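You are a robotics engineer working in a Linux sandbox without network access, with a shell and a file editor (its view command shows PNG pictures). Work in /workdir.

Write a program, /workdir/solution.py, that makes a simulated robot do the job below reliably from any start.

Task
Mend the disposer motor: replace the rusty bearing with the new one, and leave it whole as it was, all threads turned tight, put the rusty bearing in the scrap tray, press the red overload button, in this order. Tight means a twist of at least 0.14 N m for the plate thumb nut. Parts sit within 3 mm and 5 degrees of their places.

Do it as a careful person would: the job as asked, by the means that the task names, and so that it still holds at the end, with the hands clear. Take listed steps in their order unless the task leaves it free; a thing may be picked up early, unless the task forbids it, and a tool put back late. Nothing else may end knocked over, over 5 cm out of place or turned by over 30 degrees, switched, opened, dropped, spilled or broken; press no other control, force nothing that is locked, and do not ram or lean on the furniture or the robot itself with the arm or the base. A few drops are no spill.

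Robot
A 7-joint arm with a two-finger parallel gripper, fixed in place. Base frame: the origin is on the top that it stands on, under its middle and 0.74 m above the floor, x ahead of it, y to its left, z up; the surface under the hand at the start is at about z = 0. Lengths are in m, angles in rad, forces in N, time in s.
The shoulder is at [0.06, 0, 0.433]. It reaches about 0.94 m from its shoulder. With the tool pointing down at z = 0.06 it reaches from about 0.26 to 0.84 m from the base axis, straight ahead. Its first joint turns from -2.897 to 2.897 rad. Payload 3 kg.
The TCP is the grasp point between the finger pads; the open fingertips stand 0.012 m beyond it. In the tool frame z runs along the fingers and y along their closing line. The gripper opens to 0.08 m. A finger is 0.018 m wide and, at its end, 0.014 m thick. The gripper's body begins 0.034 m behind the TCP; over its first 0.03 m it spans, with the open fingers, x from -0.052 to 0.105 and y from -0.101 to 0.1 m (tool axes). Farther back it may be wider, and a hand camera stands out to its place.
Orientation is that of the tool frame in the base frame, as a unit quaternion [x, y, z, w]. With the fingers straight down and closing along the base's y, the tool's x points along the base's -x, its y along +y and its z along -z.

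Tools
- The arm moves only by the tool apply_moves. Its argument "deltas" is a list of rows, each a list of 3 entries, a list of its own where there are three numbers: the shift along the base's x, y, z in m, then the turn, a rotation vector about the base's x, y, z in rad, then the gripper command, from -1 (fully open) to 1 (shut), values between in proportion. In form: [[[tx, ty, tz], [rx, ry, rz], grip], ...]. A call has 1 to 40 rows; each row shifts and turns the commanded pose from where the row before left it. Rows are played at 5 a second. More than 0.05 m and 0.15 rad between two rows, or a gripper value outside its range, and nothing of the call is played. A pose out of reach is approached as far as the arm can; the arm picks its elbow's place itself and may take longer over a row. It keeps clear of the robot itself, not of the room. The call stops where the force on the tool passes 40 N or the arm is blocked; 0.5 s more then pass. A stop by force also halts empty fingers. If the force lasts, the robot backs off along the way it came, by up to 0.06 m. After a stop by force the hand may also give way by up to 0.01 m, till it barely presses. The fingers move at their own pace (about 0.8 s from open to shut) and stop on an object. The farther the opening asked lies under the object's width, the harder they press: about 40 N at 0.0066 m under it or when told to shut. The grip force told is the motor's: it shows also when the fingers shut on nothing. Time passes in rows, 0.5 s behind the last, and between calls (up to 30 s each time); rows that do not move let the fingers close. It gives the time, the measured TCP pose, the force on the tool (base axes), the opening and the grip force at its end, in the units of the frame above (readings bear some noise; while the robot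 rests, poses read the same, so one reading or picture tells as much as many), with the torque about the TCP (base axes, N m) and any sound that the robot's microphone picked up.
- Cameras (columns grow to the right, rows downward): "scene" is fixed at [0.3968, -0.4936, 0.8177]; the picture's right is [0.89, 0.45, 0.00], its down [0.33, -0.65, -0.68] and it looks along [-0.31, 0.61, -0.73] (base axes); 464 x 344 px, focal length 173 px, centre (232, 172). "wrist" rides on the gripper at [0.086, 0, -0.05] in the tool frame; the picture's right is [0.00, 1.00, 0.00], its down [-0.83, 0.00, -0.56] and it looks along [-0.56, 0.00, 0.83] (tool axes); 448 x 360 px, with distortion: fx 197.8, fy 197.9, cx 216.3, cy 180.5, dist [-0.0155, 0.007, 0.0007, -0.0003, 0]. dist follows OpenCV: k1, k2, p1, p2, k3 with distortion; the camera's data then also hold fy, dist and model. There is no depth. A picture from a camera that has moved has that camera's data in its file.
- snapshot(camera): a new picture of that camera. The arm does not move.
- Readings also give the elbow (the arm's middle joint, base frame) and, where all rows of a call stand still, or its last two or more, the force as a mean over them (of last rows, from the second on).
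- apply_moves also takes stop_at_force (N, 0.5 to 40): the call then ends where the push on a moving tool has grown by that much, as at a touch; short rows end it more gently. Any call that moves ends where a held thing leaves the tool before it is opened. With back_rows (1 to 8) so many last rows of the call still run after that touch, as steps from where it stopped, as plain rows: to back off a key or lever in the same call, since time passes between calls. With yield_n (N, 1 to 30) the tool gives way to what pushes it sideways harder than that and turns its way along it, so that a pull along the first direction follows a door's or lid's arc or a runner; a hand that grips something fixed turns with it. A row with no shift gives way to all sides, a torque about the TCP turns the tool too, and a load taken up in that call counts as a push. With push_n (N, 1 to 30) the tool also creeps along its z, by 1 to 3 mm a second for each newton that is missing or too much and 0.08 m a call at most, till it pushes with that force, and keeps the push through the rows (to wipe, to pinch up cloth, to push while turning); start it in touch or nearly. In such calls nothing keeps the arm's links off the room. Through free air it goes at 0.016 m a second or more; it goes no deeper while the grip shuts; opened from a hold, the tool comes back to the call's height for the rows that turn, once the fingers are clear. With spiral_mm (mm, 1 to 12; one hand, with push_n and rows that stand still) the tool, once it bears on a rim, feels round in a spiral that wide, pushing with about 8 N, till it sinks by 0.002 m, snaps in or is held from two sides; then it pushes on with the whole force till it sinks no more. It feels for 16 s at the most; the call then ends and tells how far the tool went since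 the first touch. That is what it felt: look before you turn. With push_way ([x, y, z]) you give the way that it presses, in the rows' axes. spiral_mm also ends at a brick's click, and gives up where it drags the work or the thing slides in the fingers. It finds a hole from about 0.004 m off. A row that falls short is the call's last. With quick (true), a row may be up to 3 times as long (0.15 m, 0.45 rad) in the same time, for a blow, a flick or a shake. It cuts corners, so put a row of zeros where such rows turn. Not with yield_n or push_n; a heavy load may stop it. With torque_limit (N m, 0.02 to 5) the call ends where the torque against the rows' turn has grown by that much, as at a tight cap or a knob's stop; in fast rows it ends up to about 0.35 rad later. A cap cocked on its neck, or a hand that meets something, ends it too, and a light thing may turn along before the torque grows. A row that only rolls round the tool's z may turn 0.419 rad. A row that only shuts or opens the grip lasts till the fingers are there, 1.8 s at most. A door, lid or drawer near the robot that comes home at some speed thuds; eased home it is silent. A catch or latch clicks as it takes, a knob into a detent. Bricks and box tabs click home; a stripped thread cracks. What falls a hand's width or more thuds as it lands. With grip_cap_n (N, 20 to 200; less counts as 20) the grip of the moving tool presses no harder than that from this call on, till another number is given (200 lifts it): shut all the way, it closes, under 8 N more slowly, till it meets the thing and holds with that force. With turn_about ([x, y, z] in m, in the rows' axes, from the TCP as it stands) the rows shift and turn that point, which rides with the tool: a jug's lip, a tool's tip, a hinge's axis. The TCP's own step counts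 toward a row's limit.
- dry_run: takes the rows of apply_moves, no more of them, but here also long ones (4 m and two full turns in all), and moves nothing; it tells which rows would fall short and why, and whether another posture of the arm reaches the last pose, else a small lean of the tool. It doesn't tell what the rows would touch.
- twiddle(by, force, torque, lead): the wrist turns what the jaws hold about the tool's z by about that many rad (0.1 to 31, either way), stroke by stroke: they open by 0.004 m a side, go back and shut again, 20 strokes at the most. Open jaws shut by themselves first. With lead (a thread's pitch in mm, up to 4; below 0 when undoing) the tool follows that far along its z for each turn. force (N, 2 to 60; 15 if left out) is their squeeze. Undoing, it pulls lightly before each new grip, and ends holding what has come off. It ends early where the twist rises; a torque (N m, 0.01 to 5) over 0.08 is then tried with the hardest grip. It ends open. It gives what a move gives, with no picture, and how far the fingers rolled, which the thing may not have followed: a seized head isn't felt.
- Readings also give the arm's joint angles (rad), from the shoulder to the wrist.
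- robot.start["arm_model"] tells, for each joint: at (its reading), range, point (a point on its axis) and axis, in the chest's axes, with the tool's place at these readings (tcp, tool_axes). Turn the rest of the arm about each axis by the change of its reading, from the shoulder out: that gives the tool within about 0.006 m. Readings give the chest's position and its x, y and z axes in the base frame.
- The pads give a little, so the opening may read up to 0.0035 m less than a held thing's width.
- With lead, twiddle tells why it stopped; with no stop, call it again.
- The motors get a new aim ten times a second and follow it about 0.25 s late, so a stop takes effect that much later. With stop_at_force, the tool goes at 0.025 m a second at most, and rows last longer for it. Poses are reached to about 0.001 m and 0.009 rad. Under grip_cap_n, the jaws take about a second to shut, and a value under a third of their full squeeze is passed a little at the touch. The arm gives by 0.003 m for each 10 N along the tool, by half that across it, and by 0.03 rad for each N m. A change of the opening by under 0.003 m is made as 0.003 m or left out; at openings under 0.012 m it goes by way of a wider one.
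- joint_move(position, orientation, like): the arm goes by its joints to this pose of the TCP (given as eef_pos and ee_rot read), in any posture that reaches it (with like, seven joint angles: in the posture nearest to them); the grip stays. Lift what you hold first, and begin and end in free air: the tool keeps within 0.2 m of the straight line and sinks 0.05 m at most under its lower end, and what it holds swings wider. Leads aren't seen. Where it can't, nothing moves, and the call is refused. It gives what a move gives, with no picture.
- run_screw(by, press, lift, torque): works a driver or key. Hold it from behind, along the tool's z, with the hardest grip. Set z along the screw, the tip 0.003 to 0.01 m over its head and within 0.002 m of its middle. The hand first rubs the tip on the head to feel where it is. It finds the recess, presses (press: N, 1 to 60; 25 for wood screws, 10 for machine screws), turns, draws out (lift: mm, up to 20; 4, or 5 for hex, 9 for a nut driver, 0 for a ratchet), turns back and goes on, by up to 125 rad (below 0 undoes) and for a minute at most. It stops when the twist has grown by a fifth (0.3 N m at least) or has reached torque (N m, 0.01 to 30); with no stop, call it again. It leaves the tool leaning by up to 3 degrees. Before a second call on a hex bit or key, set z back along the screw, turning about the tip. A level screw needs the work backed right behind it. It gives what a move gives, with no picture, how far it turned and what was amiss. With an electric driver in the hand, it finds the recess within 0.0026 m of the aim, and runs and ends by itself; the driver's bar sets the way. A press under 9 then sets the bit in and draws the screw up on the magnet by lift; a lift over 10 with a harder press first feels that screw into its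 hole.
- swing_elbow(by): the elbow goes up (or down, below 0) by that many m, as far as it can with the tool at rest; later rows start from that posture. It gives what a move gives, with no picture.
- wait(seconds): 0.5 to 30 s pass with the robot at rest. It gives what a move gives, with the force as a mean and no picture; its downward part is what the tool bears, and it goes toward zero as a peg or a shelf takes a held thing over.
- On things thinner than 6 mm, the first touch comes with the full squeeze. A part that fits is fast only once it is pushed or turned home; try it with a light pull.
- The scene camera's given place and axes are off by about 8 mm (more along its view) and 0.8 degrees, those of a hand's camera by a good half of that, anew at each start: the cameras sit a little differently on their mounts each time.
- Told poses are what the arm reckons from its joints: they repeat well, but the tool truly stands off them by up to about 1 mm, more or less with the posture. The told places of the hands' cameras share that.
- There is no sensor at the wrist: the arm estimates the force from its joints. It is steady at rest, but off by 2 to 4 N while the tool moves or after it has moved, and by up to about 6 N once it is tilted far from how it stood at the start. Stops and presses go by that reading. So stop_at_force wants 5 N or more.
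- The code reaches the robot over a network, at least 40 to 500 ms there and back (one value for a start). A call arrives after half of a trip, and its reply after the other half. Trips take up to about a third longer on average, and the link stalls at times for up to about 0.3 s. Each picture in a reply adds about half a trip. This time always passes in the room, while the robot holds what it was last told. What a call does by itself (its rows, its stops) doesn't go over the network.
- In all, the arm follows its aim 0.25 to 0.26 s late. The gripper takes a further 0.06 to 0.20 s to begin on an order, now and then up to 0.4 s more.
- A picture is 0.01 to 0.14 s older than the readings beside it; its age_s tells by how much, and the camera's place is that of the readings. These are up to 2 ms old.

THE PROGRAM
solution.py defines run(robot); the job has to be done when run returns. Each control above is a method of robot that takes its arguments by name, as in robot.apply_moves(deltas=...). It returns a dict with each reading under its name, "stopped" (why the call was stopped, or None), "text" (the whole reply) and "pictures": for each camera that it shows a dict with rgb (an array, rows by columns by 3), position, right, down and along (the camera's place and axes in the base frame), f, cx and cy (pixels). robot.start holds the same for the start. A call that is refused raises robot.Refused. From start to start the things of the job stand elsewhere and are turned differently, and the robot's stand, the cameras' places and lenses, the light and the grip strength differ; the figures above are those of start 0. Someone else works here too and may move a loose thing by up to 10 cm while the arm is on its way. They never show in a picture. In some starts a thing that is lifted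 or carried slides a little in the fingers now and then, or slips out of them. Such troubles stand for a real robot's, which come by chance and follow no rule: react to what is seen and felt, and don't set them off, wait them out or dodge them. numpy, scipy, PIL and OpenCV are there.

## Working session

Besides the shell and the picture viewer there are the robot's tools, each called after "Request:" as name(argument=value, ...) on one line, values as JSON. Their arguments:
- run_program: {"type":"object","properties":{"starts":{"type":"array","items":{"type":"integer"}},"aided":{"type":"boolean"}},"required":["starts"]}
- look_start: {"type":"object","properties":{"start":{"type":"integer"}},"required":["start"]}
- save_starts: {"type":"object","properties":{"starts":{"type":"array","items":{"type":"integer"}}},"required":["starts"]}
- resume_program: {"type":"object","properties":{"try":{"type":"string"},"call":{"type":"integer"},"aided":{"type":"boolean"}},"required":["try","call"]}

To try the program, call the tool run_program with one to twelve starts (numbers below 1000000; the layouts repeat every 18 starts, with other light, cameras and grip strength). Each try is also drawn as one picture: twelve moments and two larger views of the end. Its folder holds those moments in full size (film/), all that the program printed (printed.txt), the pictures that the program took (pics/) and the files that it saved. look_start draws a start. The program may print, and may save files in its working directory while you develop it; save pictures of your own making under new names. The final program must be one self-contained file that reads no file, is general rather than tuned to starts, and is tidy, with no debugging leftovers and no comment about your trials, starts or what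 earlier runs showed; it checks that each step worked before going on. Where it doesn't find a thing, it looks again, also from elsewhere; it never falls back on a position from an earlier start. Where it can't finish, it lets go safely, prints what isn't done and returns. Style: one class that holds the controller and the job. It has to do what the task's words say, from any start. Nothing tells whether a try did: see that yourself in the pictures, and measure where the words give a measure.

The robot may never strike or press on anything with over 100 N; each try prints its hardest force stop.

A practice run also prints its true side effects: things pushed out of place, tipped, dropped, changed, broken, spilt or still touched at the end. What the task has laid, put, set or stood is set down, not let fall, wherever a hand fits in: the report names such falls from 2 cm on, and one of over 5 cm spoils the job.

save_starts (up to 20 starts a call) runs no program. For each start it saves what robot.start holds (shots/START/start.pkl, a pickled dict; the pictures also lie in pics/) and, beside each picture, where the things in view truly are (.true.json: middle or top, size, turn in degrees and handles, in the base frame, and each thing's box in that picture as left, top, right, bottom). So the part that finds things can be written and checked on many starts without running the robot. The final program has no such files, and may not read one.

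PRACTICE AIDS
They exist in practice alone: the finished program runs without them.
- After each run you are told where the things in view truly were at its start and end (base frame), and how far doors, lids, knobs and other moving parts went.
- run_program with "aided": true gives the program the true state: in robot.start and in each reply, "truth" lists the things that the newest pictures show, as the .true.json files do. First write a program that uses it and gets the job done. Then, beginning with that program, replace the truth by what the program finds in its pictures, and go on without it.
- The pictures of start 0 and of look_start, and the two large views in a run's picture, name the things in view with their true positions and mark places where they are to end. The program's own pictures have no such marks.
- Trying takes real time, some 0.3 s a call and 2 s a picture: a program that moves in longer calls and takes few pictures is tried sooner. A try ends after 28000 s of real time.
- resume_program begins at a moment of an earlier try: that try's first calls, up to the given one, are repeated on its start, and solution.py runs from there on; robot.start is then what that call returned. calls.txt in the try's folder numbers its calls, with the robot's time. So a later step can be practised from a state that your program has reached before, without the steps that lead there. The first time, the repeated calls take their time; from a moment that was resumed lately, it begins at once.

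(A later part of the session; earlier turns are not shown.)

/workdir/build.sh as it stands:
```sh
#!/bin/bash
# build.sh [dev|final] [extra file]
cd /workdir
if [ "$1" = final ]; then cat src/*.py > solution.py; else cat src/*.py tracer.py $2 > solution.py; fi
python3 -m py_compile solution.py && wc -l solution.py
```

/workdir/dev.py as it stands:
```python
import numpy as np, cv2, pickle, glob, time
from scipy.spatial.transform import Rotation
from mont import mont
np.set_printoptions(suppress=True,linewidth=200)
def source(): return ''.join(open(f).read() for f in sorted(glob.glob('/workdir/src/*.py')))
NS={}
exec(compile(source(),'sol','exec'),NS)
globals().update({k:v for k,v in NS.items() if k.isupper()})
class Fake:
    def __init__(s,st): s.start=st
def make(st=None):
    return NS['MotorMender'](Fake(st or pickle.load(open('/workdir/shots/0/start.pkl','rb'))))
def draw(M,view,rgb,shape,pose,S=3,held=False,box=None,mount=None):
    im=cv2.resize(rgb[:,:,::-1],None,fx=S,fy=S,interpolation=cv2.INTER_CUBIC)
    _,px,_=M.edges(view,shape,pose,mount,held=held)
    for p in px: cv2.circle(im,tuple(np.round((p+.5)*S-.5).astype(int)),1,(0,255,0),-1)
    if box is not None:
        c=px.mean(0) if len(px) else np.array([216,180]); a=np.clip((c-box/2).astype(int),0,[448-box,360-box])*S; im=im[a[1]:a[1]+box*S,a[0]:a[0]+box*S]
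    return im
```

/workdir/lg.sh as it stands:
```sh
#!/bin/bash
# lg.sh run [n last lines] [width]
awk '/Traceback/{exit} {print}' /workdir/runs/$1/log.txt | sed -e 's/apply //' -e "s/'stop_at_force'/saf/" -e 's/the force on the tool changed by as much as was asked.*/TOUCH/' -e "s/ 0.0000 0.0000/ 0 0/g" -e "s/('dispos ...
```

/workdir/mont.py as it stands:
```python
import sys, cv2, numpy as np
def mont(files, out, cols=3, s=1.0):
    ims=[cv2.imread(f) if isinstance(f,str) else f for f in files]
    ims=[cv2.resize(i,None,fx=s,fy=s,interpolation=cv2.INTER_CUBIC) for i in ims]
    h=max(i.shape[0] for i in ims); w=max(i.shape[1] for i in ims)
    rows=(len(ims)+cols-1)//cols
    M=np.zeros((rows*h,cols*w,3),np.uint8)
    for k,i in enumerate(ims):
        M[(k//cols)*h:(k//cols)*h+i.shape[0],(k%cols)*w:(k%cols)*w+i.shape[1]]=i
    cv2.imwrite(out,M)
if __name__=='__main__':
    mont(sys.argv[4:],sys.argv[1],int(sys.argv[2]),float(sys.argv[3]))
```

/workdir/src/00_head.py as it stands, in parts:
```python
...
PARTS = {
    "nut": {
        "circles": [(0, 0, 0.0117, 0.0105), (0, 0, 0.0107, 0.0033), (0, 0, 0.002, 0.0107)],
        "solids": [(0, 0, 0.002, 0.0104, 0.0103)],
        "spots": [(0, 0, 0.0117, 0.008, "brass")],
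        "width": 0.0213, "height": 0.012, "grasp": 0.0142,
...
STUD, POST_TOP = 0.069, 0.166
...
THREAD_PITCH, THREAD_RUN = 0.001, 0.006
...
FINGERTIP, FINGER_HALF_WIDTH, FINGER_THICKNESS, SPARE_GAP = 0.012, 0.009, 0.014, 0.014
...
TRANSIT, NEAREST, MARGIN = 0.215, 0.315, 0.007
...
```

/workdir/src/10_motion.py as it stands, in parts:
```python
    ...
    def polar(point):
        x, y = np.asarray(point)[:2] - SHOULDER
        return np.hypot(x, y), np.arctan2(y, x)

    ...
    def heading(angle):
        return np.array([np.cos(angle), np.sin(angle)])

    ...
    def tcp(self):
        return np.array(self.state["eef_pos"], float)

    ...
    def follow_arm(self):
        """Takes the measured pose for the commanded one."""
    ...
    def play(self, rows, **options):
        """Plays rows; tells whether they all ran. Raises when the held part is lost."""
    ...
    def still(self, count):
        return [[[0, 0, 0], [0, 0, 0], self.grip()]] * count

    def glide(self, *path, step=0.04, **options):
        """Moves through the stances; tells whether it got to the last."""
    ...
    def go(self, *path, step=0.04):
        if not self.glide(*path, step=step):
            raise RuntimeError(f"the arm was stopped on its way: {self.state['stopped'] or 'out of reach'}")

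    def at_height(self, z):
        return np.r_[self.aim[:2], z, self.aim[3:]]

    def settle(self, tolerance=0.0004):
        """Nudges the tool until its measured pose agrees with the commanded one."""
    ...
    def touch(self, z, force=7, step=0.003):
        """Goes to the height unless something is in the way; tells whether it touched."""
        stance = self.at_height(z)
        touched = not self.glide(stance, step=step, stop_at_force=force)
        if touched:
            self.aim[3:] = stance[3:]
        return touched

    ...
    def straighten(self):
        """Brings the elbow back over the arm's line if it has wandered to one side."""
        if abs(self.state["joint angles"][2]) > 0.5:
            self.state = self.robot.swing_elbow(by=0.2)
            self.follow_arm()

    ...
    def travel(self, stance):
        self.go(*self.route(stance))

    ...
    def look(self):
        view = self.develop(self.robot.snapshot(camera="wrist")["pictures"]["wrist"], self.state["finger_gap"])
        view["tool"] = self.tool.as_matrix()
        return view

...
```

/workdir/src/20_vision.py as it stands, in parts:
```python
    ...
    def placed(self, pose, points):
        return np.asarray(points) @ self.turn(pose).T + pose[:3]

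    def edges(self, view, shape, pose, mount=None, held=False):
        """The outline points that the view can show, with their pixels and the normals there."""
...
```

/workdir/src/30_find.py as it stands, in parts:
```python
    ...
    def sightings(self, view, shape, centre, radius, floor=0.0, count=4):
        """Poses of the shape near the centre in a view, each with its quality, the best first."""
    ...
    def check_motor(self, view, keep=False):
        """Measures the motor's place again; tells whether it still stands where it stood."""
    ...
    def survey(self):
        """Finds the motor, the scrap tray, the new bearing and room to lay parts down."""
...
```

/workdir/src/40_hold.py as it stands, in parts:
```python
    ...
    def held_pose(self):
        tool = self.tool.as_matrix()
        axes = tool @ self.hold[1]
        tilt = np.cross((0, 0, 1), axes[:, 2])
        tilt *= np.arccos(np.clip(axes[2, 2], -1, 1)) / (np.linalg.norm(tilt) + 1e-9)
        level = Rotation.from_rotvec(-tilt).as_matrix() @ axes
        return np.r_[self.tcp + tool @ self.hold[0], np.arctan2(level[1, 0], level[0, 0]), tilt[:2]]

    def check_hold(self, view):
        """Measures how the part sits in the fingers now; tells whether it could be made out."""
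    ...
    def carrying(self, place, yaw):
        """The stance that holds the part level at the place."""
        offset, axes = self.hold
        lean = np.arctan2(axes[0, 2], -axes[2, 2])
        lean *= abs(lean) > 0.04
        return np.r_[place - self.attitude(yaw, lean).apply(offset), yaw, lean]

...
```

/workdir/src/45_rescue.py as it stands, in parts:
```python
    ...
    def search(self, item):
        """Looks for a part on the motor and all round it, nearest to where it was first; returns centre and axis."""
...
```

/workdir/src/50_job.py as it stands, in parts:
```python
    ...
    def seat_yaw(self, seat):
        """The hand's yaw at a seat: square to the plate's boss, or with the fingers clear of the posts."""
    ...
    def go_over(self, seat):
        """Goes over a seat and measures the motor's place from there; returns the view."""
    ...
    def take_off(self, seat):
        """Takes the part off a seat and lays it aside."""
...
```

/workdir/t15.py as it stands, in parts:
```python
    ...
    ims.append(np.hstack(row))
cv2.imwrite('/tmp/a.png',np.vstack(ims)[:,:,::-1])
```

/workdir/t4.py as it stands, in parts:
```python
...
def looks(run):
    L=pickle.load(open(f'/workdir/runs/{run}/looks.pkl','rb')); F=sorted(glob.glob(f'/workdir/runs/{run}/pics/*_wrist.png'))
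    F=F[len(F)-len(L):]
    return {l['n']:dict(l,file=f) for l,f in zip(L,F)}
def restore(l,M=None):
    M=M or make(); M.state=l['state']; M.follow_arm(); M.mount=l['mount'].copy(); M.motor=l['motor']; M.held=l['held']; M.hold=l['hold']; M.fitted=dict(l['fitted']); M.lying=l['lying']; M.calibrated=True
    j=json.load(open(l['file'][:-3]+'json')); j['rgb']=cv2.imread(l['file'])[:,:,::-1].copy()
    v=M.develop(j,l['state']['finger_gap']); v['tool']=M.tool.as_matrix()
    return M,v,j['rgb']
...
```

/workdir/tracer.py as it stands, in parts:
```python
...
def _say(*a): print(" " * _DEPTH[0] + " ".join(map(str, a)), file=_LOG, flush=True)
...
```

```bash
cd /workdir && cat > t18.py <<'E'
import re,glob,sys,numpy as np
for f in sorted(sum([glob.glob(f'runs/{r}_start*/log.txt') for r in sys.argv[1:]],[])):
    L=open(f).read().split('\n'); out=[]
    for i,l in enumerate(L):
        if '> tighten' in l:
            j=i+1; tw=[]; tz=[]
            while L[j].startswith('  ') and '!!' not in L[j] and not L[j].lstrip().startswith('fit'):
                c=L[j]
                if 'twidd' in c: tw.append(('T' if 'torque asked' in c else '-')+re.search(r'rolled: ([-\d.]+)',c).group(1)[:4])
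                elif re.search(r' n=1\d ',c) and float(re.search(r'gap=([\d.]+)',c).group(1))<0.025: tz.append(int(100*float(re.search(r'tz=([-\d.]+)',c).group(1))))
                j+=1
            print(f[5:-8],l.split()[2][:3],' '.join(tw),tz[-14:])
E
python3 t18.py 024; grep -m3 "twidd" runs/024_start46/log.txt | sed 's/.*j=\[[^]]*\]//'
```

```text
024_start37 nea T1.06 -1.39 T0.0 -1.39 T0.03 T0.03 [2, 0, -3, 1, -1, -1, -3, -4, 24, 5, 8, -1, -9, -6]
024_start37 far T0.31 T0.29 [-2, 8, 0, 3, -2, -1, -1, 8, -3, -4, 39, 23]
024_start38 nea -1.39 T0.03 T0.03 [19, 10, 24, 1, 1, 24, 11, 11, 30, 15, 4, 18, 21]
024_start38 far T0.03 T0.03 [14, 20, -3, -4, 10, 10, 14, 12, 1, 14, 32, 12]
024_start39 nea T0.03 T0.31 [12, 3, 9, 16, 13, 28, 26, 23, 24, 30, 34]
024_start39 far T0.03 T0.20 [18, 20, 5, 18, 10, 12, 12, 30, 28, 44, 19]
024_start42 nea T0.03 T0.03 [-23, -28, -27, -31, -22, -7, -21, -32, -43, -6, -33, -4]
024_start42 far T0.03 T0.03 [-28, -28, -25, -32, -30, -20, -4, -41, -16, -35, -5, 7]
024_start43 nea T0.03 T0.20 [11, -8, 12, -9, -14, 18, 20, -2, 25, 22, -16]
024_start43 far T0.20 T0.01 [9, 6, -5, 4, -3, -13, -12, -1, 5, 5, -6]
024_start44 nea T0.31 T0.31 [2, -16, 2, -12, -2, -14, -2, -19, -17, -30, 3]
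024_start44 far T0.03 T0.03 [-12, -9, -14, -10, -18, -17, -11, -17, -11, -5, 17]
024_start45 nea T0.20 T0.19 [-6, -17, -16, -14, -14, 2, -8, -7, -18, 11, 14]
024_start45 far T0.03 T0.03 [-8, -9, -18, 9, -20, -7, -6, -15, 1, -10, -3, 17]
024_start46 nea T0.19 -1.39 -1.39 T0.0 -1.39 T0.0 -1.39 -1.39 T1.18 -1.39 T0.0 [-11, -13, -23, -25, 27, 20, 24, 9, -1, 26, 23, 10, 34, 16]
024_start46 nea -1.39 T1.04 T1.04 [-7, -6, -2, -8, -8, -5, -12, -2, -22, -22, -9, 14]
024_start46 far T0.80 T0.19 [-19, -9, -19, -15, -15, -15, -14, -17, -11, 0, 8, 16]
024_start47 nea T0.19 T0.31 [15, 12, 13, 3, 8, 21, 6, 12, 13, 28, 32]
024_start47 far T0.71 T0.71 [13, 8, 14, 8, 20, 19, 7, 11, 1, 32, 11]
024_start49 nea T0.48 T0.03 [-16, 9, 4, -17, -11, 20, -8, 2, 1, -15, 0, 15]
024_start49 far T0.19 T0.20 [4, -11, -10, -1, -8, 1, 8, -15, -7, 2, 19, 38]
024_start52 nea -1.39 -1.39 T1.04 T1.06 [1, -2, -4, 2, -6, 2, -6, 9, 15, -1, 17, 12, -6, -10]
024_start52 far T0.29 T0.31 [6, 13, 0, -9, 0, 10, -7, -2, 3, -10, 18, 30]
024_start53 nea T0.27 T0.31 [-15, -12, 5, -16, -18, -13, -17, -16, -22, -2, 33, 24]
024_start53 far T1.08 T1.18 [-11, -18, -17, -3, -5, -18, -6, -33, -17, -11, -22, -6]
 fingers rolled: 0.192 strokes: 2 stopped: the twist at the wrist rose to the torque asked for
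 fingers rolled: 1.396 strokes: 3
 fingers rolled: 1.396 strokes: 3
```

```bash
cd /workdir && cat > e9.py <<'E'

def experiment(M):
    seat = "near stud"
    M.survey()
    M.lay_aside = lambda: None
    M.take_off(seat)
    def height(): return M.held_pose()[2] - M.seat(seat)[2] - THREAD_RUN
    def down(): M.touch(M.aim[2] - height() - THREAD_RUN - 0.005, 6)
    for k in range(30):
        kind = k % 3
        a = M.polar(M.motor)[1]
        M.travel([*(M.motor[:2] + 0.1 * M.heading(a - np.pi / 2)), TRANSIT, M.seat_yaw(seat) - 0.5, 0])
        M.straighten()
        M.check_hold(M.go_over(seat))
        M.go(M.carrying(np.r_[M.seat(seat)[:2], POST_TOP + 0.008], M.seat_yaw(seat)))
        view = M.look(); M.check_motor(view); M.check_hold(view)
        M.go(M.carrying(np.r_[M.seat(seat)[:2], POST_TOP + 0.005], M.seat_yaw(seat)))
        M.settle(0.0002)
        centre = M.aim.copy(); t0 = M.state["clock"]; n = 0; forced = 0; notes = []
        down()
        e = (M.tcp - centre[:3])[:2] * 1000
        ax = np.array([M.heading(a), M.heading(a + np.pi / 2)])
        caught = height() > 0.003
        if kind == 0:
            for size in (2, 4):
                if height() < 0.003: break
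                M.play(M.still(3), push_n=6, spiral_mm=size); n += 1
                forced += "passed its" in M.state["text"]
                M.follow_arm()
                if height() > 0.003: down()
        elif kind == 1:
            for j in range(12):
                if height() < 0.003: break
                n += 1
                off = 0.00045 * np.sqrt(j + 1.5) * M.heading(2.4 * j + a + np.pi / 2)
                M.go(M.at_height(centre[2] - 0.002))
                M.go(centre + np.r_[off, -0.002, 0, 0])
                down()
                forced += "passed its" in M.state["text"]
                notes.append(np.round(ax @ (M.tcp - centre[:3])[:2] * 1000, 1).tolist())
        else:
            for size in (0.0018, 0.003):
                if height() < 0.003: break
                n += 1
                z = M.tcp[2]
                path = [np.r_[centre[:2] + size * min(1, (j + 3) / 14) * M.heading(j * np.pi / 4), z - 0.0008 - 0.0015 * j / 24, centre[3:]] for j in range(25)]
                M.glide(*path, np.r_[centre[:2], path[-1][2:]], stop_at_force=20)
                notes.append((str(M.state["stopped"])[:20], np.round(M.state["force"]).tolist()))
                forced += "passed its" in M.state["text"]
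                M.aim[3:] = centre[3:]
                down()
        _say("R", kind, "caught" if caught else "free", "err", np.round(ax @ e, 1), "n", n, "ok", height() < 0.003, "t %.0f" % (M.state["clock"] - t0), "forced", forced, "end", np.round(ax @ (M.tcp - centre[:3])[:2] * 1000, 1), "motor", np.round(M.motor[:2] * 1000, 1), notes)
        M.glide(M.at_height(POST_TOP + FINGERTIP + 0.012), step=0.005, stop_at_force=20)
        M.go(M.at_height(TRANSIT))
E
./build.sh dev e9.py
```

```text
1679 solution.py
```

Request:
run_program(starts=[46,49,37,45,42,47], aided=true)

```text
start 46: the program ran to its end; ended at 185 s after 96 calls; force stops 0; side effects: none; picture: runs/025_start46/film.png
truly, at the start (base frame, m): jammed disposer motor middle [0.399, 0.15, 0.083], turned -6.0 degrees; new bearing middle [0.203, 0.156, 0.01], turned -4.0 degrees; motor end plate middle [0.399, 0.15, 0.16], turned -6.0 degrees; plate thumb nut middle [0.33, 0.157, 0.16], turned -6.0 degrees; plate thumb nut middle [0.467, 0.143, 0.16], turned -6.0 degrees; jam scrap top [0.629, 0.212, 0.004], turned -47.0 degrees
truly, at the end (base frame, m): jammed disposer motor middle [0.394, 0.149, 0.083], turned -5.0 degrees; new bearing middle [0.203, 0.156, 0.01], turned -4.0 degrees; motor end plate middle [0.394, 0.149, 0.16], turned -5.0 degrees; plate thumb nut middle [0.354, 0.153, 0.16], turned -129.0 degrees; plate thumb nut middle [0.463, 0.143, 0.16], turned -5.0 degrees; jam scrap top [0.629, 0.212, 0.004], turned -47.0 degrees; red overload button middle [0.42, 0.095, 0.153], slid to -0.0 (shut 0.0, open 0.004); spare bearing tray middle [0.203, 0.156, 0.006], turned -4.0 degrees; blue work t-shirt middle [0.352, 0.427, 0.04], its own corners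 (two of the hem, then the upper outer ends) [[0.342, 0.31, 0.002], [0.333, 0.438, 0.002], [0.456, 0.326, 0.002], [0.281, 0.354, 0.001]], the middle of its top edge [0.376, 0.561, 0.005], 13% lying open; scrap tray middle [0.629, 0.212, 0.011], turned -47.0 degrees
truly, parts that move: red overload button slides from 0 (shut) to 4 (open) mm: -0 at the start, -0 to -0 on the way, -0 at the end
EXC RuntimeError('the nut slipped out of the fingers')

start 49: the program ran to its end; ended at 206 s after 112 calls; force stops 1, the hardest at 40 N; side effects: jam nut0 is still touched; picture: runs/025_start49/film.png
truly, at the start (base frame, m): jammed disposer motor middle [0.407, 0.145, 0.083], turned 2.0 degrees; new bearing middle [0.198, 0.175, 0.01], turned 3.0 degrees; motor end plate middle [0.407, 0.145, 0.16], turned 2.0 degrees; plate thumb nut middle [0.338, 0.143, 0.16], turned 2.0 degrees; plate thumb nut middle [0.476, 0.148, 0.16], turned 2.0 degrees; jam scrap top [0.65, 0.169, 0.004], turned 8.0 degrees; grinding chamber leaflet middle [0.465, 0.579, 0.813], turned 0.0 degrees
truly, at the end (base frame, m): jammed disposer motor middle [0.399, 0.143, 0.083], turned 3.0 degrees; new bearing middle [0.198, 0.175, 0.01], turned 3.0 degrees; motor end plate middle [0.399, 0.143, 0.16], turned 3.0 degrees; plate thumb nut middle [0.33, 0.139, 0.166], turned -86.0 degrees; plate thumb nut middle [0.468, 0.147, 0.16], turned 3.0 degrees; jam scrap top [0.65, 0.169, 0.004], turned 8.0 degrees; red overload button middle [0.432, 0.093, 0.153], slid to -0.0 (shut 0.0, open 0.004); spare bearing tray middle [0.198, 0.175, 0.006], turned 3.0 degrees; scrap tray middle [0.65, 0.169, 0.011], turned 8.0 degrees; blue work t-shirt middle [0.252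, 0.477, 0.04], its own corners (two of the hem, then the upper outer ends) [[0.242, 0.36, 0.002], [0.233, 0.488, 0.002], [0.356, 0.376, 0.002], [0.181, 0.404, 0.001]], the middle of its top edge [0.276, 0.61, 0.005], 13% lying open
truly, parts that move: red overload button slides from 0 (shut) to 4 (open) mm: -0 at the start, -0 to -0 on the way, -0 at the end
EXC RuntimeError('the nut slipped out of the fingers')

start 37: the program ran to its end; ended at 281 s after 186 calls; force stops 1, the hardest at 40 N; side effects: jam nut0 is still touched; picture: runs/025_start37/film.png
truly, at the start (base frame, m): jammed disposer motor middle [0.46, 0.064, 0.083], turned -6.0 degrees; new bearing middle [0.256, 0.088, 0.01], turned 1.0 degrees; motor end plate middle [0.46, 0.064, 0.16], turned -6.0 degrees; plate thumb nut middle [0.391, 0.071, 0.16], turned -6.0 degrees; plate thumb nut middle [0.528, 0.057, 0.16], turned -6.0 degrees; jam scrap top [0.665, 0.113, 0.004], turned -21.0 degrees; red overload button middle [0.484, 0.009, 0.153], slid to -0.0 (shut 0.0, open 0.004)
truly, at the end (base frame, m): jammed disposer motor middle [0.452, 0.063, 0.083], turned -5.0 degrees; new bearing middle [0.256, 0.088, 0.01], turned 1.0 degrees; motor end plate middle [0.452, 0.063, 0.16], turned -5.0 degrees; plate thumb nut middle [0.384, 0.07, 0.167], turned 120.0 degrees; plate thumb nut middle [0.521, 0.057, 0.16], turned -5.0 degrees; jam scrap top [0.665, 0.113, 0.004], turned -21.0 degrees; red overload button middle [0.477, 0.009, 0.153], slid to -0.0 (shut 0.0, open 0.004); spare bearing tray middle [0.256, 0.088, 0.006], turned 1.0 degrees; scrap tray middle [0.665, 0.113, 0.011], turned -21.0 degrees; blue work t-shirt middle [0.402, 0.377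, 0.04], its own corners (two of the hem, then the upper outer ends) [[0.392, 0.26, 0.002], [0.383, 0.388, 0.002], [0.506, 0.276, 0.002], [0.331, 0.304, 0.001]], the middle of its top edge [0.426, 0.51, 0.005], 13% lying open
truly, parts that move: red overload button slides from 0 (shut) to 4 (open) mm: -0 at the start, -0 to -0 on the way, -0 at the end
EXC RuntimeError('the arm was stopped on its way: stopped in row 3: the force on the tool passed its limit at 40 N (the readings are from after the stop);

start 45: the program ran to its end; ended at 261 s after 154 calls; force stops 1, the hardest at 40 N; side effects: jam nut0 is still touched; picture: runs/025_start45/film.png
truly, at the start (base frame, m): jammed disposer motor middle [0.411, -0.142, 0.083], turned -64.0 degrees; new bearing middle [0.3, 0.056, 0.01], turned -16.0 degrees; motor end plate middle [0.411, -0.142, 0.16], turned -64.0 degrees; plate thumb nut middle [0.381, -0.08, 0.16], turned -64.0 degrees; plate thumb nut middle [0.442, -0.203, 0.16], turned -64.0 degrees; jam scrap top [0.627, -0.295, 0.004], turned -14.0 degrees; red overload button middle [0.378, -0.191, 0.153], slid to -0.0 (shut 0.0, open 0.004)
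truly, at the end (base frame, m): jammed disposer motor middle [0.408, -0.139, 0.083], turned -63.0 degrees; new bearing middle [0.3, 0.056, 0.01], turned -16.0 degrees; motor end plate middle [0.408, -0.139, 0.16], turned -63.0 degrees; plate thumb nut middle [0.377, -0.078, 0.166], turned 172.0 degrees; plate thumb nut middle [0.44, -0.201, 0.16], turned -63.0 degrees; jam scrap top [0.627, -0.295, 0.004], turned -14.0 degrees; spare bearing tray middle [0.3, 0.056, 0.006], turned -16.0 degrees; blue work t-shirt middle [0.551, 0.124, 0.04], its own corners (two of the hem, then the upper outer ends) [[0.461, 0.048, 0.002], [0.545, 0.145, 0.002], [0.553, -0.021, 0.002], [0.449, 0.122, 0.001]], the middle of its top edge [0.662, 0.202, 0.005], 13% lying open; scrap tray middle [0.627, -0.295, 0.011], turned -14.0 degrees
truly, parts that move: red overload button slides from 0 (shut) to 4 (open) mm: -0 at the start, -0 to -0 on the way, -0 at the end
EXC RuntimeError('the arm was stopped on its way: stopped in row 2: the force on the tool passed its limit at 40 N (the readings are from after the stop);

start 42: the program ran to its end; ended at 593 s after 441 calls; force stops 0; side effects: jam nut0 is still touched; picture: runs/025_start42/film.png
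truly, at the start (base frame, m): jammed disposer motor middle [0.174, 0.466, 0.083], turned -14.0 degrees; new bearing middle [0.044, 0.246, 0.01], turned 24.0 degrees; motor end plate middle [0.174, 0.466, 0.16], turned -14.0 degrees; plate thumb nut middle [0.107, 0.482, 0.16], turned -14.0 degrees; plate thumb nut middle [0.242, 0.45, 0.16], turned -14.0 degrees; jam scrap top [0.364, 0.692, 0.004], turned 55.0 degrees; blue work t-shirt middle [-0.089, 0.586, 0.04], its own corners (two of the hem, then the upper outer ends) [[-0.013, 0.496, 0.002], [-0.11, 0.58, 0.002], [0.056, 0.588, 0.002], [-0.087, 0.484, 0.001]], the middle of its top edge [-0.166, 0.697, 0.005], 13% lying open
truly, at the end (base frame, m): jammed disposer motor middle [0.169, 0.461, 0.083], turned -10.0 degrees; new bearing middle [0.044, 0.246, 0.01], turned 24.0 degrees; bronze collar middle [0.169, 0.461, 0.143], turned -10.0 degrees; motor end plate middle [0.169, 0.461, 0.16], turned -10.0 degrees; plate thumb nut middle [0.101, 0.472, 0.207], turned -82.0 degrees; jam scrap top [0.364, 0.692, 0.004], turned 55.0 degrees; red overload button middle [0.189, 0.404, 0.153], slid to -0.0 (shut 0.0, open 0.004); blue work t-shirt middle [-0.089, 0.586, 0.04], its own corners (two of the hem, then the upper outer ends) [[-0.013, 0.496, 0.002], [-0.11, 0.58, 0.002], [0.056, 0.588, 0.002], [-0.087, 0.484, 0.001]], the middle of its top edge [-0.166, 0.697, 0.005], 13% lying open; spare bearing tray middle [0.044, 0.246, 0.006], turned 24.0 degrees; scrap tray middle [0.364, 0.692, 0.011], turned 55.0 degrees; disposer motor leaflet middle [0.166, 0.85, 0.133], turned 53.0 degrees
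truly, parts that move: red overload button slides from 0 (shut) to 4 (open) mm: -0 at the start, -0 to -0 on the way, -0 at the end

start 47: the program ran to its end; ended at 718 s after 473 calls; force stops 0; side effects: none; picture: runs/025_start47/film.png
truly, at the start (base frame, m): jammed disposer motor middle [0.276, 0.47, 0.083], turned 64.0 degrees; new bearing middle [-0.009, 0.279, 0.01], turned 51.0 degrees; motor end plate middle [0.276, 0.47, 0.16], turned 64.0 degrees; plate thumb nut middle [0.246, 0.408, 0.16], turned 64.0 degrees; plate thumb nut middle [0.306, 0.532, 0.16], turned 64.0 degrees; jam scrap top [0.432, 0.621, 0.004], turned 45.0 degrees; blue work t-shirt middle [-0.089, 0.586, 0.04], its own corners (two of the hem, then the upper outer ends) [[-0.013, 0.496, 0.002], [-0.11, 0.58, 0.002], [0.056, 0.588, 0.002], [-0.087, 0.485, 0.001]], the middle of its top edge [-0.166, 0.697, 0.005], 13% lying open
truly, at the end (base frame, m): jammed disposer motor middle [0.273, 0.465, 0.083], turned 65.0 degrees; new bearing middle [-0.009, 0.279, 0.01], turned 51.0 degrees; motor end plate middle [0.273, 0.465, 0.16], turned 65.0 degrees; plate thumb nut middle [0.244, 0.402, 0.166], turned -171.0 degrees; plate thumb nut middle [0.303, 0.527, 0.16], turned 65.0 degrees; jam scrap top [0.432, 0.621, 0.004], turned 45.0 degrees; red overload button middle [0.333, 0.47, 0.153], slid to -0.0 (shut 0.0, open 0.004); spare bearing tray middle [-0.009, 0.279, 0.006], turned 51.0 degrees; scrap tray middle [0.432, 0.621, 0.011], turned 45.0 degrees; blue work t-shirt middle [-0.089, 0.586, 0.04], its own corners (two of the hem, then the upper outer ends) [[-0.013, 0.496, 0.002], [-0.11, 0.58, 0.002], [0.056, 0.588, 0.002], [-0.087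, 0.485, 0.001]], the middle of its top edge [-0.166, 0.697, 0.005], 13% lying open
truly, parts that move: red overload button slides from 0 (shut) to 4 (open) mm: -0 at the start, -0 to -0 on the way, -0 at the end
EXC RuntimeError('the nut slipped out of the fingers')
```

```bash
cd /workdir; for s in 46 49 37 45 42 47; do echo "== $s"; grep "^R " runs/025_start$s/log.txt | cut -c1-210; done; ./lg.sh 025_start49 26 200 | grep -v snap
```

```text
== 46
R 0 free err [0.1 0.7] n 0 ok True t 2 forced 0 end [0.1 0.7] motor [399.  149.8] []
== 49
R 0 caught err [0.1 1.1] n 1 ok True t 6 forced 0 end [-0.2  1.8] motor [407.5 145.4] []
R 1 free err [-0.1  0.3] n 0 ok True t 2 forced 0 end [-0.1  0.3] motor [400.1 143.5] []
== 37
R 0 free err [-0.2  0.4] n 0 ok True t 2 forced 0 end [-0.2  0.4] motor [459.5  63.1] []
R 1 free err [-0.1 -0.1] n 0 ok True t 2 forced 0 end [-0.1 -0.1] motor [459.1  63.1] []
R 2 free err [-0.2 -0.2] n 0 ok True t 2 forced 0 end [-0.2 -0.2] motor [458.7  62.8] []
R 0 free err [-0.3 -0.1] n 0 ok True t 2 forced 0 end [-0.3 -0.1] motor [458.7  62.8] []
R 1 free err [-0.3  0.1] n 0 ok True t 2 forced 0 end [-0.3  0.1] motor [458.5  62.9] []
R 2 caught err [-0.3  0.1] n 1 ok True t 8 forced 0 end [-0.2 -0.3] motor [458.2  63. ] [('None', [2.0, -2.0, 0.0])]
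R 0 free err [-0.4  0.3] n 0 ok True t 2 forced 0 end [-0.4  0.3] motor [458.   63.1] []
R 1 free err [-0.5  0.2] n 0 ok True t 2 forced 0 end [-0.5  0.2] motor [457.6  62.8] []
== 45
R 0 free err [0.1 0.4] n 0 ok True t 2 forced 0 end [0.1 0.4] motor [ 411.5 -141.7] []
R 1 free err [-0.4  0.1] n 0 ok True t 2 forced 0 end [-0.4  0.1] motor [ 411.3 -141.3] []
R 2 free err [0.2 0.1] n 0 ok True t 2 forced 0 end [0.2 0.1] motor [ 410.7 -141.2] []
R 0 free err [0.1 0.2] n 0 ok True t 2 forced 0 end [0.1 0.2] motor [ 410.9 -141.2] []
R 1 free err [-0.2 -0.1] n 0 ok True t 2 forced 0 end [-0.2 -0.1] motor [ 410.7 -141.2] []
R 2 free err [-0.2 -0. ] n 0 ok True t 2 forced 0 end [-0.2 -0. ] motor [ 410.4 -141.2] []
== 42
R 0 free err [-0.2  0.1] n 0 ok True t 2 forced 0 end [-0.2  0.1] motor [174.7 465.8] []
R 1 free err [-0.1  0.6] n 0 ok True t 2 forced 0 end [-0.1  0.6] motor [174.3 465.9] []
R 2 free err [-0.1  0.2] n 0 ok True t 2 forced 0 end [-0.1  0.2] motor [174.3 465.7] []
R 0 free err [0.  0.1] n 0 ok True t 2 forced 0 end [0.  0.1] motor [174.2 465.5] []
R 1 free err [-0.1  0. ] n 0 ok True t 2 forced 0 end [-0.1  0. ] motor [174.1 465.3] []
R 2 free err [-0.1  0.1] n 0 ok True t 2 forced 0 end [-0.1  0.1] motor [173.8 465.2] []
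R 0 free err [0.  0.2] n 0 ok True t 2 forced 0 end [0.  0.2] motor [173.4 465.2] []
R 1 free err [-0.2 -0.2] n 0 ok True t 2 forced 0 end [-0.2 -0.2] motor [173.4 464.9] []
R 2 free err [-0.   0.4] n 0 ok True t 2 forced 0 end [-0.   0.4] motor [173.2 464.7] []
R 0 free err [-0.1  0. ] n 0 ok True t 2 forced 0 end [-0.1  0. ] motor [173.  464.6] []
R 1 free err [0.1 0.6] n 0 ok True t 2 forced 0 end [0.1 0.6] motor [173.  464.4] []
R 2 free err [-0.5  0.8] n 0 ok True t 2 forced 0 end [-0.5  0.8] motor [172.9 464.4] []
R 0 free err [-0.2  0.7] n 0 ok True t 2 forced 0 end [-0.2  0.7] motor [172.5 464.2] []
R 1 free err [-0.4  0.7] n 0 ok True t 2 forced 0 end [-0.4  0.7] motor [172.1 463.7] []
R 2 free err [-0.1  0.3] n 0 ok True t 2 forced 0 end [-0.1  0.3] motor [171.8 463.4] []
R 0 free err [0.  0.4] n 0 ok True t 2 forced 0 end [0.  0.4] motor [171.3 463. ] []
R 1 free err [-0.   0.7] n 0 ok True t 2 forced 0 end [-0.   0.7] motor [171.  462.9] []
R 2 free err [-0.   0.5] n 0 ok True t 2 forced 0 end [-0.   0.5] motor [171.  462.8] []
R 0 free err [-0.   0.6] n 0 ok True t 2 forced 0 end [-0.   0.6] motor [171.1 462.8] []
R 1 free err [-0.2  1. ] n 0 ok True t 2 forced 0 end [-0.2  1. ] motor [170.9 462.7] []
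R 2 free err [-0.2  0.9] n 0 ok True t 2 forced 0 end [-0.2  0.9] motor [171.2 462.5] []
R 0 free err [-0.3  0.8] n 0 ok True t 2 forced 0 end [-0.3  0.8] motor [170.7 462.1] []
R 1 free err [-0.2  0.6] n 0 ok True t 2 forced 0 end [-0.2  0.6] motor [170.8 462. ] []
R 2 free err [-0.2  1. ] n 0 ok True t 2 forced 0 end [-0.2  1. ] motor [170.4 461.6] []
R 0 free err [-0.   0.9] n 0 ok True t 2 forced 0 end [-0.   0.9] motor [170.  461.6] []
R 1 free err [0.  0.8] n 0 ok True t 2 forced 0 end [0.  0.8] motor [169.8 461.4] []
R 2 free err [0.1 0.4] n 0 ok True t 2 forced 0 end [0.1 0.4] motor [169.8 461.3] []
R 0 free err [-0.3  0.7] n 0 ok True t 2 forced 0 end [-0.3  0.7] motor [169.7 461.1] []
R 1 free err [0.1 0.4] n 0 ok True t 2 forced 0 end [0.1 0.4] motor [169.8 461.3] []
R 2 free err [-0.   0.2] n 0 ok True t 2 forced 0 end [-0.   0.2] motor [169.4 461.1] []
== 47
R 0 free err [-0.1  0.2] n 0 ok True t 2 forced 0 end [-0.1  0.2] motor [275.2 470.2] []
R 1 free err [-0.1  0. ] n 0 ok True t 2 forced 0 end [-0.1  0. ] motor [275.1 470.1] []
R 2 free err [-0.4  0.4] n 0 ok True t 2 forced 0 end [-0.4  0.4] motor [275.2 470.1] []
R 0 free err [0.  0.1] n 0 ok True t 2 forced 0 end [0.  0.1] motor [275.  470.1] []
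R 1 caught err [-0.  -0.1] n 2 ok True t 10 forced 0 end [-0.5  0. ] motor [274.8 469.9] [[0.4, -0.1], [-0.5, 0.0]]
R 2 free err [-0.   0.2] n 0 ok True t 2 forced 0 end [-0.   0.2] motor [275.  469.7] []
R 0 free err [-0.1 -0.2] n 0 ok True t 2 forced 0 end [-0.1 -0.2] motor [274.9 469.7] []
R 1 free err [-0.1  0.1] n 0 ok True t 2 forced 0 end [-0.1  0.1] motor [275.  469.4] []
R 2 free err [-0.2  0.7] n 0 ok True t 2 forced 0 end [-0.2  0.7] motor [273.6 467.6] []
R 0 free err [-0.4  0.4] n 0 ok True t 2 forced 0 end [-0.4  0.4] motor [273.6 467.7] []
R 1 caught err [ 0.3 -0.1] n 1 ok True t 6 forced 0 end [-0.3  0.5] motor [273.7 467.4] [[-0.3, 0.5]]
R 2 free err [-0.3  0.4] n 0 ok True t 2 forced 0 end [-0.3  0.4] motor [273.8 467.1] []
R 0 free err [-0.6  0.1] n 0 ok True t 2 forced 0 end [-0.6  0.1] motor [273.7 467. ] []
R 1 free err [-0.4 -0.2] n 0 ok True t 2 forced 0 end [-0.4 -0.2] motor [273.6 466.9] []
R 2 free err [-0.4 -0. ] n 0 ok True t 2 forced 0 end [-0.4 -0. ] motor [273.6 466.7] []
R 0 free err [-0.2 -0.4] n 0 ok True t 2 forced 0 end [-0.2 -0.4] motor [273.1 466.6] []
R 1 free err [-0.2 -0.2] n 0 ok True t 2 forced 0 end [-0.2 -0.2] motor [273.3 466.3] []
R 2 free err [-0.4 -0.2] n 0 ok True t 2 forced 0 end [-0.4 -0.2] motor [273.3 466.2] []
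R 0 free err [-0.4 -0.2] n 0 ok True t 2 forced 0 end [-0.4 -0.2] motor [273.1 466.2] []
R 1 caught err [0. 0.] n 2 ok True t 9 forced 0 end [-0.2 -0.4] motor [272.9 465.8] [[-0.0, 0.4], [-0.2, -0.4]]
R 2 free err [ 0.1 -0.3] n 0 ok True t 2 forced 0 end [ 0.1 -0.3] motor [272.6 465.9] []
R 0 free err [-0.1 -0.4] n 0 ok True t 2 forced 0 end [-0.1 -0.4] motor [272.5 465.7] []
R 1 free err [-0.3 -1.2] n 0 ok True t 2 forced 0 end [-0.3 -1.2] motor [272.3 465.8] []
R 2 caught err [ 0.1 -0.8] n 1 ok True t 9 forced 0 end [0.4 0.6] motor [272.2 465.4] [('None', [1.0, -4.0, -1.0])]
R 0 free err [ 0.1 -0.1] n 0 ok True t 2 forced 0 end [ 0.1 -0.1] motor [272.1 465.3] []
R 1 caught err [-0.2  0.3] n 4 ok True t 18 forced 0 end [-0.8  0.4] motor [272.  465.5] [[0.4, 0.5], [-0.5, 0.0], [0.6, 0.1], [-0.8, 0.4]]
R 2 free err [-0.3  0.9] n 0 ok True t 2 forced 0 end [-0.3  0.9] motor [272.1 465. ] []
R 0 free err [-0.1  0.2] n 0 ok True t 2 forced 0 end [-0.1  0.2] motor [272.2 465.1] []
R 1 free err [-0.   0.3] n 0 ok True t 2 forced 0 end [-0.   0.3] motor [272.4 464.9] []
#97 t=190 n=5 {saf: 20} p=[0.3368 0.1422 0.1738] f=[-1.1,-2.2,-3.1] tz=0.04 gap=0.0205 j=[0.0,0.0,0.5,3.0,-0.0,0.2,-1.1] stopped in row 2: TOUCH
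#98 t=191 n=3  p=[0.3372 0.1425 0.2150] f=[-1.3,-2.0,0.3] tz=-0.14 gap=0.0198 j=[0.1,-0.2,0.5,3.0,0.3,0.3,-1.3]
#99 t=193 n=7  p=[0.4470 0.0529 0.2148] f=[-1.8,-0.5,-1.4] tz=-0.10 gap=0.0198 j=[-0.2,0.0,0.3,2.8,-0.0,0.4,-1.0]
#100 t=195 n=7  p=[0.3391 0.1424 0.2151] f=[-1.0,-0.6,0.9] tz=0.14 gap=0.0198 j=[0.1,-0.2,0.4,3.0,0.3,0.3,-1.3]
fit (view101) d= [-0.6, -1.5, 0.1, 9.5, 0.0, 0.0] 0.21
sightings view101 ((0.6868,[0.4001 0.1436 0.0002 0.0560 0 0]))
#102 t=197 n=2  p=[0.3317 0.1394 0.2145] f=[-1.1,1.2,1.0] tz=-0.04 gap=0.0198 j=[0.1,-0.2,0.4,3.0,0.3,0.3,-1.3]
fit (view103) d= [0.2, -0.1, -0.1, -0.6, 0.0, 0.0] 0.68
fit (view103) d= [-0.8, -0.1, 0.0, 0.0, 0.5, -0.2] 0.34
fit (view103) d= [-0.2, 0.8, -0.9, 0.0, -30.8, 8.4] 0.74
< check_hold True [ 0.3 -0.5 21.9] [-0.033 -0.007]
#104 t=198 n=2  p=[0.3315 0.1399 0.1959] f=[0.2,-0.2,-0.2] tz=0.01 gap=0.0198 j=[0.1,-0.1,0.5,3.0,0.2,0.2,-1.3]
fit (view105) d= [-0.2, 0.1, 0.2, -0.9, 0.0, 0.0] 0.71
fit (view105) d= [-0.1, 0.2, -0.0, 0.0, 0.1, 0.5] 0.78
< check_hold True [ 0.1 -0.4 21.9] [-0.032 -0.007]
#106 t=199 n=2  p=[0.3316 0.1400 0.1928] f=[-1.2,0.5,1.3] tz=0.08 gap=0.0198 j=[0.1,-0.1,0.5,3.0,0.2,0.2,-1.3]
#107 t=200 n=2  p=[0.3310 0.1392 0.1929] f=[-1.6,-0.6,2.5] tz=0.11 gap=0.0198 j=[0.1,-0.1,0.5,3.0,0.2,0.2,-1.3]
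#108 t=201 n=2  p=[0.3308 0.1404 0.1927] f=[-1.8,0.7,2.7] tz=0.04 gap=0.0198 j=[0.1,-0.1,0.5,3.0,0.2,0.2,-1.3]
#109 t=202 n=2  p=[0.3304 0.1399 0.1932] f=[-1.6,0.7,1.9] tz=0.01 gap=0.0198 j=[0.1,-0.1,0.5,3.0,0.2,0.2,-1.3]
#110 t=204 n=9 {saf: 6} p=[0.3305 0.1401 0.1826] f=[-3.0,1.3,1.9] tz=0.15 gap=0.0198 j=[0.1,-0.1,0.5,3.0,0.2,0.2,-1.3] stopped in row 6: TOUCH
R 1 free err [-0.1  0.3] n 0 ok True t 2 forced 0 end [-0.1  0.3] motor [400.1 143.5] []
#111 t=205 n=3 {saf: 20} p=[0.3301 0.1399 0.1830] f=[-3.8,-1.1,2.2] tz=0.08 gap=0.0198 j=[0.0,-0.1,0.5,3.0,0.1,0.2,-1.2] stopped in row 3: TOUCH
#112 t=206 n=3  p=[0.3303 0.1395 0.1844] f=[-1.4,1.0,1.0] tz=0.05 gap=0.0 j=[0.0,-0.1,0.5,3.0,0.1,0.2,-1.2] stopped in row 2: the force on the tool passed its limit at 40 N (the readings are from afte
```

```bash
cd /workdir && ./build.sh dev >/dev/null; cat > t19.py <<'E'
from t4 import *
import re
for pref in sys.argv[1:]:
  rows=[]
  for f in sorted(glob.glob(f'runs/{pref}_start*/log.txt')):
    run=f.split('/')[1]; L=looks(run)
    for n,l in L.items():
        if l['held']!='nut' or not l['truth'] or abs(l['state']['eef_pos'][2]-0.188)>0.004: continue
        M,v,_=restore(l); M.check_motor(v); M.check_hold(v)
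        est=M.held_pose()[:3]
        T=l['truth']; nut=min((np.array(t['centre']) for t in T if 'nut' in t['name']),key=lambda c:np.linalg.norm(c-est),default=None)
        mot=[t for t in T if t['name'].endswith('disposer motor')]
        if nut is None or not mot: continue
        seat=min(('near stud','far stud'),key=lambda s:np.linalg.norm(M.seat(s)-est))
        ts=M.placed(np.r_[mot[0]['centre'][:2],0,np.radians(mot[0]['yaw']),0,0],np.array([-.069 if seat[0]=='n' else .069,0,.154]))
        R=v['tool']; en=R.T@(est+(0,0,.006)-nut)*1e3; es=R.T@(M.seat(seat)-ts)*1e3
        rows.append(np.r_[en,es[:2],(en-es)[:2],M.hold[0]*1e3])
        if pref!='025': print(run,seat[:3],np.round(rows[-1],1))
  print(pref,len(rows),'mean',np.round(np.mean(rows,0),2),'sd',np.round(np.std(rows,0),2))
E
python3 t19.py 018 025
```

```text
018_start0 nea [-0.4  0.5 -0.1 -0.9  0.9  0.5 -0.4 -0.2  0.4 14.3]
018_start0 far [-1.3 -0.2  0.2  0.2  0.4 -1.4 -0.5 -0.5  0.1 13.5]
018_start11 nea [-1.7 -0.3  0.4 -0.3 -0.7 -1.4  0.4 -0.1 -0.3 14. ]
018_start11 far [-1.2 -0.3  0.8  0.4 -1.  -1.7  0.7 -0.1 -0.3 14.2]
018_start12 nea [-1.9  0.   0.6 -1.  -0.7 -0.9  0.7 -0.6  0.1 14.2]
018_start12 far [-1.7  0.1  0.3 -1.6 -0.7 -0.2  0.8  0.1 -0.  14.3]
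018_start13 nea [-0.5  0.1  0.4  0.4 -0.7 -0.9  0.8 -0.5  0.2 13.8]
018_start13 far [-0.7 -0.2 -0.   0.2 -0.3 -0.9  0.1 -1.   0.1 13.8]
018_start14 nea [-1.6 -0.3  0.6  0.1 -1.1 -1.7  0.8 -0.6 -0.3 14.1]
018_start14 far [-2.1 -0.4  1.1  0.  -0.3 -2.2 -0.  -1.1  0.1 14.2]
018_start2 nea [-1.  -0.2  1.   0.  -1.2 -1.   1.   0.2 -0.3 14. ]
018_start2 far [-1.3 -0.7  0.1  0.2 -1.2 -1.5  0.5 -0.1 -0.4 14.6]
018_start4 nea [-0.8  0.3  0.5 -0.1  0.4 -0.7 -0.1 -1.   0.2 14. ]
018_start4 far [-0.8  0.5 -0.3 -0.5  0.5 -0.3 -0.  -0.8  0.4 14.3]
018_start5 nea [-1.  -0.2 -0.4 -1.  -0.9 -0.   0.7  0.1 -0.1 14.8]
018_start5 far [-0.6 -0.8  0.2 -0.2 -0.9 -0.5  0.1  0.2 -0.  13.9]
018_start6 nea [-0.1  0.4  0.3  0.3  0.1 -0.4  0.3  0.   0.1 13.8]
018_start6 far [-0.4 -1.4  0.1 -0.5 -0.7  0.1 -0.7 -0.9 -0.5 14. ]
018 18 mean [-1.06 -0.17  0.32 -0.23 -0.46 -0.84  0.29 -0.38 -0.03 14.1 ] sd [0.56 0.45 0.41 0.56 0.62 0.7  0.49 0.43 0.26 0.3 ]
025 53 mean [-0.33 -0.05 -0.3   0.12 -0.1  -0.45  0.05 -0.72  0.06 14.48] sd [0.64 0.3  0.42 0.87 0.53 0.7  0.51 0.86 0.24 0.29]
```

```bash
cd /workdir && cat > t20.py <<'E'
import re,glob,sys,numpy as np,collections
D=collections.defaultdict(list);H=collections.defaultdict(list)
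for f in sorted(sum([glob.glob(f'runs/{r}_start*/log.txt') for r in sys.argv[1:]],[])):
    L=open(f).read().split('\n')
    for i,l in enumerate(L):
        if '> close_on' in l:
            name=re.search(r'name:([a-z ]+)',l).group(1); j=i+1; d=[]; h=None
            while j<len(L) and not L[j].lstrip().startswith(('< check_hold','!!')):
                if L[j].lstrip().startswith('fit'): d.append(eval(re.search(r'd= (\[[^]]*\])',L[j]).group(1)))
                j+=1
            if len(d)>2: D[name].append((d[0][2]+d[1][2],*np.array(re.search(r'\[([^]]*)\]',L[j]).group(1).split(),float)) if 'check_hold' in L[j] else (np.nan,)*4)
for n in D: print(n,len(D[n]),'z, hold',np.round(np.nanmean(D[n],0),2),np.round(np.nanstd(D[n],0),2))
E
python3 t20.py 018 024; grep -A16 -m1 "> close_on {name:nut" runs/024_start47/log.txt | cut -c1-170
```

```text
new bearing 40 z, hold [ 0.28 -0.9   0.   14.05] [0.42 3.9  0.34 0.54]
collar 24 z, hold [-0.72 -0.43 -0.1  13.87] [0.34 0.59 0.36 0.33]
plate 22 z, hold [-0.05  0.04 -0.02 17.47] [0.19 0.34 0.42 0.41]
nut 45 z, hold [-0.18 -0.56 -0.1  14.05] [0.36 0.34 0.34 0.39]
rusty bearing 22 z, hold [-0.25 -0.12 -0.11 13.74] [0.26 0.43 0.41 0.38]
  > close_on {name:nut,pose:[0.4522 0.3510 0.0000 0.0000 0.0000 0.0000],lost:False,misses:()} view374 1.6 0
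   fit (view374) d= [0.0, -0.2, -0.1, 0.0, 0.0, 0.0] 0.86
   #375 apply t=680 n=3  p=[0.4512 0.3507 0.0397] f=[0.7,-0.1,-0.3] tz=0.23 gap=0.0357 j=[-1.7,-0.9,2.6,2.1,1.2,0.5,-1.6]
   #376 snap
   fit (view374,view376) d= [0.1, 0.2, -0.2, 0.0, 0.0, 0.0] 0.79
   #377 apply t=682 n=2  p=[0.4516 0.3507 0.0349] f=[0.0,1.2,-0.3] tz=0.12 gap=0.0357 j=[-1.7,-0.9,2.6,2.1,1.2,0.5,-1.6]
   #378 apply t=685 n=8 {'stop_at_force': 8} p=[0.4515 0.3509 0.0142] f=[-1.6,1.6,0.0] tz=0.25 gap=0.0357 j=[-1.7,-1.0,2.5,2.0,1.3,0.5,-1.7]
   #379 apply t=686 n=2  p=[0.4525 0.3503 0.0141] f=[-2.1,2.2,-0.9] tz=0.28 gap=0.0357 j=[-1.7,-1.0,2.5,2.0,1.3,0.5,-1.7]
   #380 apply t=687 n=2  p=[0.4523 0.3512 0.0137] f=[-1.9,1.3,-0.7] tz=0.22 gap=0.0357 j=[-1.7,-1.0,2.5,2.0,1.3,0.5,-1.7]
   #381 apply t=689 n=4  p=[0.4523 0.3512 0.0137] f=[-1.7,1.3,-0.6] tz=0.24 gap=0.0205 j=[-1.7,-1.0,2.5,2.0,1.3,0.5,-1.7]
   #382 snap
   fit (view382) d= [-0.0, 0.7, 0.1, 0.0, -0.8, 0.1] 0.72
   < check_hold True [-0.5  0.  14. ] [-0.004 -0.   ]
  #383 apply t=692 n=12  p=[0.4523 0.3500 0.2144] f=[-1.5,-0.3,-2.1] tz=0.08 gap=0.0205 j=[-1.3,-0.6,2.1,2.3,0.8,0.7,-1.4]
 #384 apply t=696 n=12  p=[0.2451 0.4078 0.2141] f=[1.3,0.8,-0.5] tz=0.03 gap=0.0205 j=[-0.9,-0.3,2.1,2.6,0.5,0.5,-1.9]
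 #385 snap
 fit (view385) d= [0.5, 0.0, 0.0, -1.8, 0.0, 0.0] 0.76
```

```bash
cd /workdir && cat > t21.py <<'E'
from t4 import *
ims=[]
for run,n in (('024_start47',374),('024_start47',376),('024_start47',382),('024_start49',382)):
    l=looks(run)[n]; M,v,rgb=restore(l)
    if l['held']: M.check_hold(v); pose=M.held_pose()
    else: pose=M.sightings(v,S.PARTS['nut'],np.array([.4522,.351]),.02)[0][1]
    _,px,_=M.edges(v,S.PARTS['nut'],pose,held=bool(l['held']))
    c=px.mean(0).astype(int); k=5; h=35
    im=cv2.resize(rgb[c[1]-h:c[1]+h,c[0]-h:c[0]+h],None,fx=k,fy=k,interpolation=cv2.INTER_CUBIC)
    for p in px: cv2.circle(im,tuple(((p-c+h+.5)*k-.5).round().astype(int).tolist()),1,(255,0,0),-1)
    ims.append(im)
cv2.imwrite('/tmp/a.png',np.hstack(ims)[:,:,::-1])
E
cat dev.py | head -20; python3 t21.py
```

```text
import numpy as np, cv2, pickle, glob, time
from scipy.spatial.transform import Rotation
from mont import mont
np.set_printoptions(suppress=True,linewidth=200)
def source(): return ''.join(open(f).read() for f in sorted(glob.glob('/workdir/src/*.py')))
NS={}
exec(compile(source(),'sol','exec'),NS)
globals().update({k:v for k,v in NS.items() if k.isupper()})
class Fake:
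    def __init__(s,st): s.start=st
def make(st=None):
    return NS['MotorMender'](Fake(st or pickle.load(open('/workdir/shots/0/start.pkl','rb'))))
def draw(M,view,rgb,shape,pose,S=3,held=False,box=None,mount=None):
    im=cv2.resize(rgb[:,:,::-1],None,fx=S,fy=S,interpolation=cv2.INTER_CUBIC)
    _,px,_=M.edges(view,shape,pose,mount,held=held)
    for p in px: cv2.circle(im,tuple(np.round((p+.5)*S-.5).astype(int)),1,(0,255,0),-1)
    if box is not None:
        c=px.mean(0) if len(px) else np.array([216,180]); a=np.clip((c-box/2).astype(int),0,[448-box,360-box])*S; im=im[a[1]:a[1]+box*S,a[0]:a[0]+box*S]
    return imTraceback (most recent call last):
  File "/workdir/t21.py", line 6, in <module>
    else: pose=M.sightings(v,S.PARTS['nut'],np.array([.4522,.351]),.02)[0][1]
                             ^
NameError: name 'S' is not defined. Did you mean: 'NS'?
```

```bash
cd /workdir && sed -i 's/S\.PARTS/PARTS/g' t21.py && python3 t21.py
```

```text
(no output)
```

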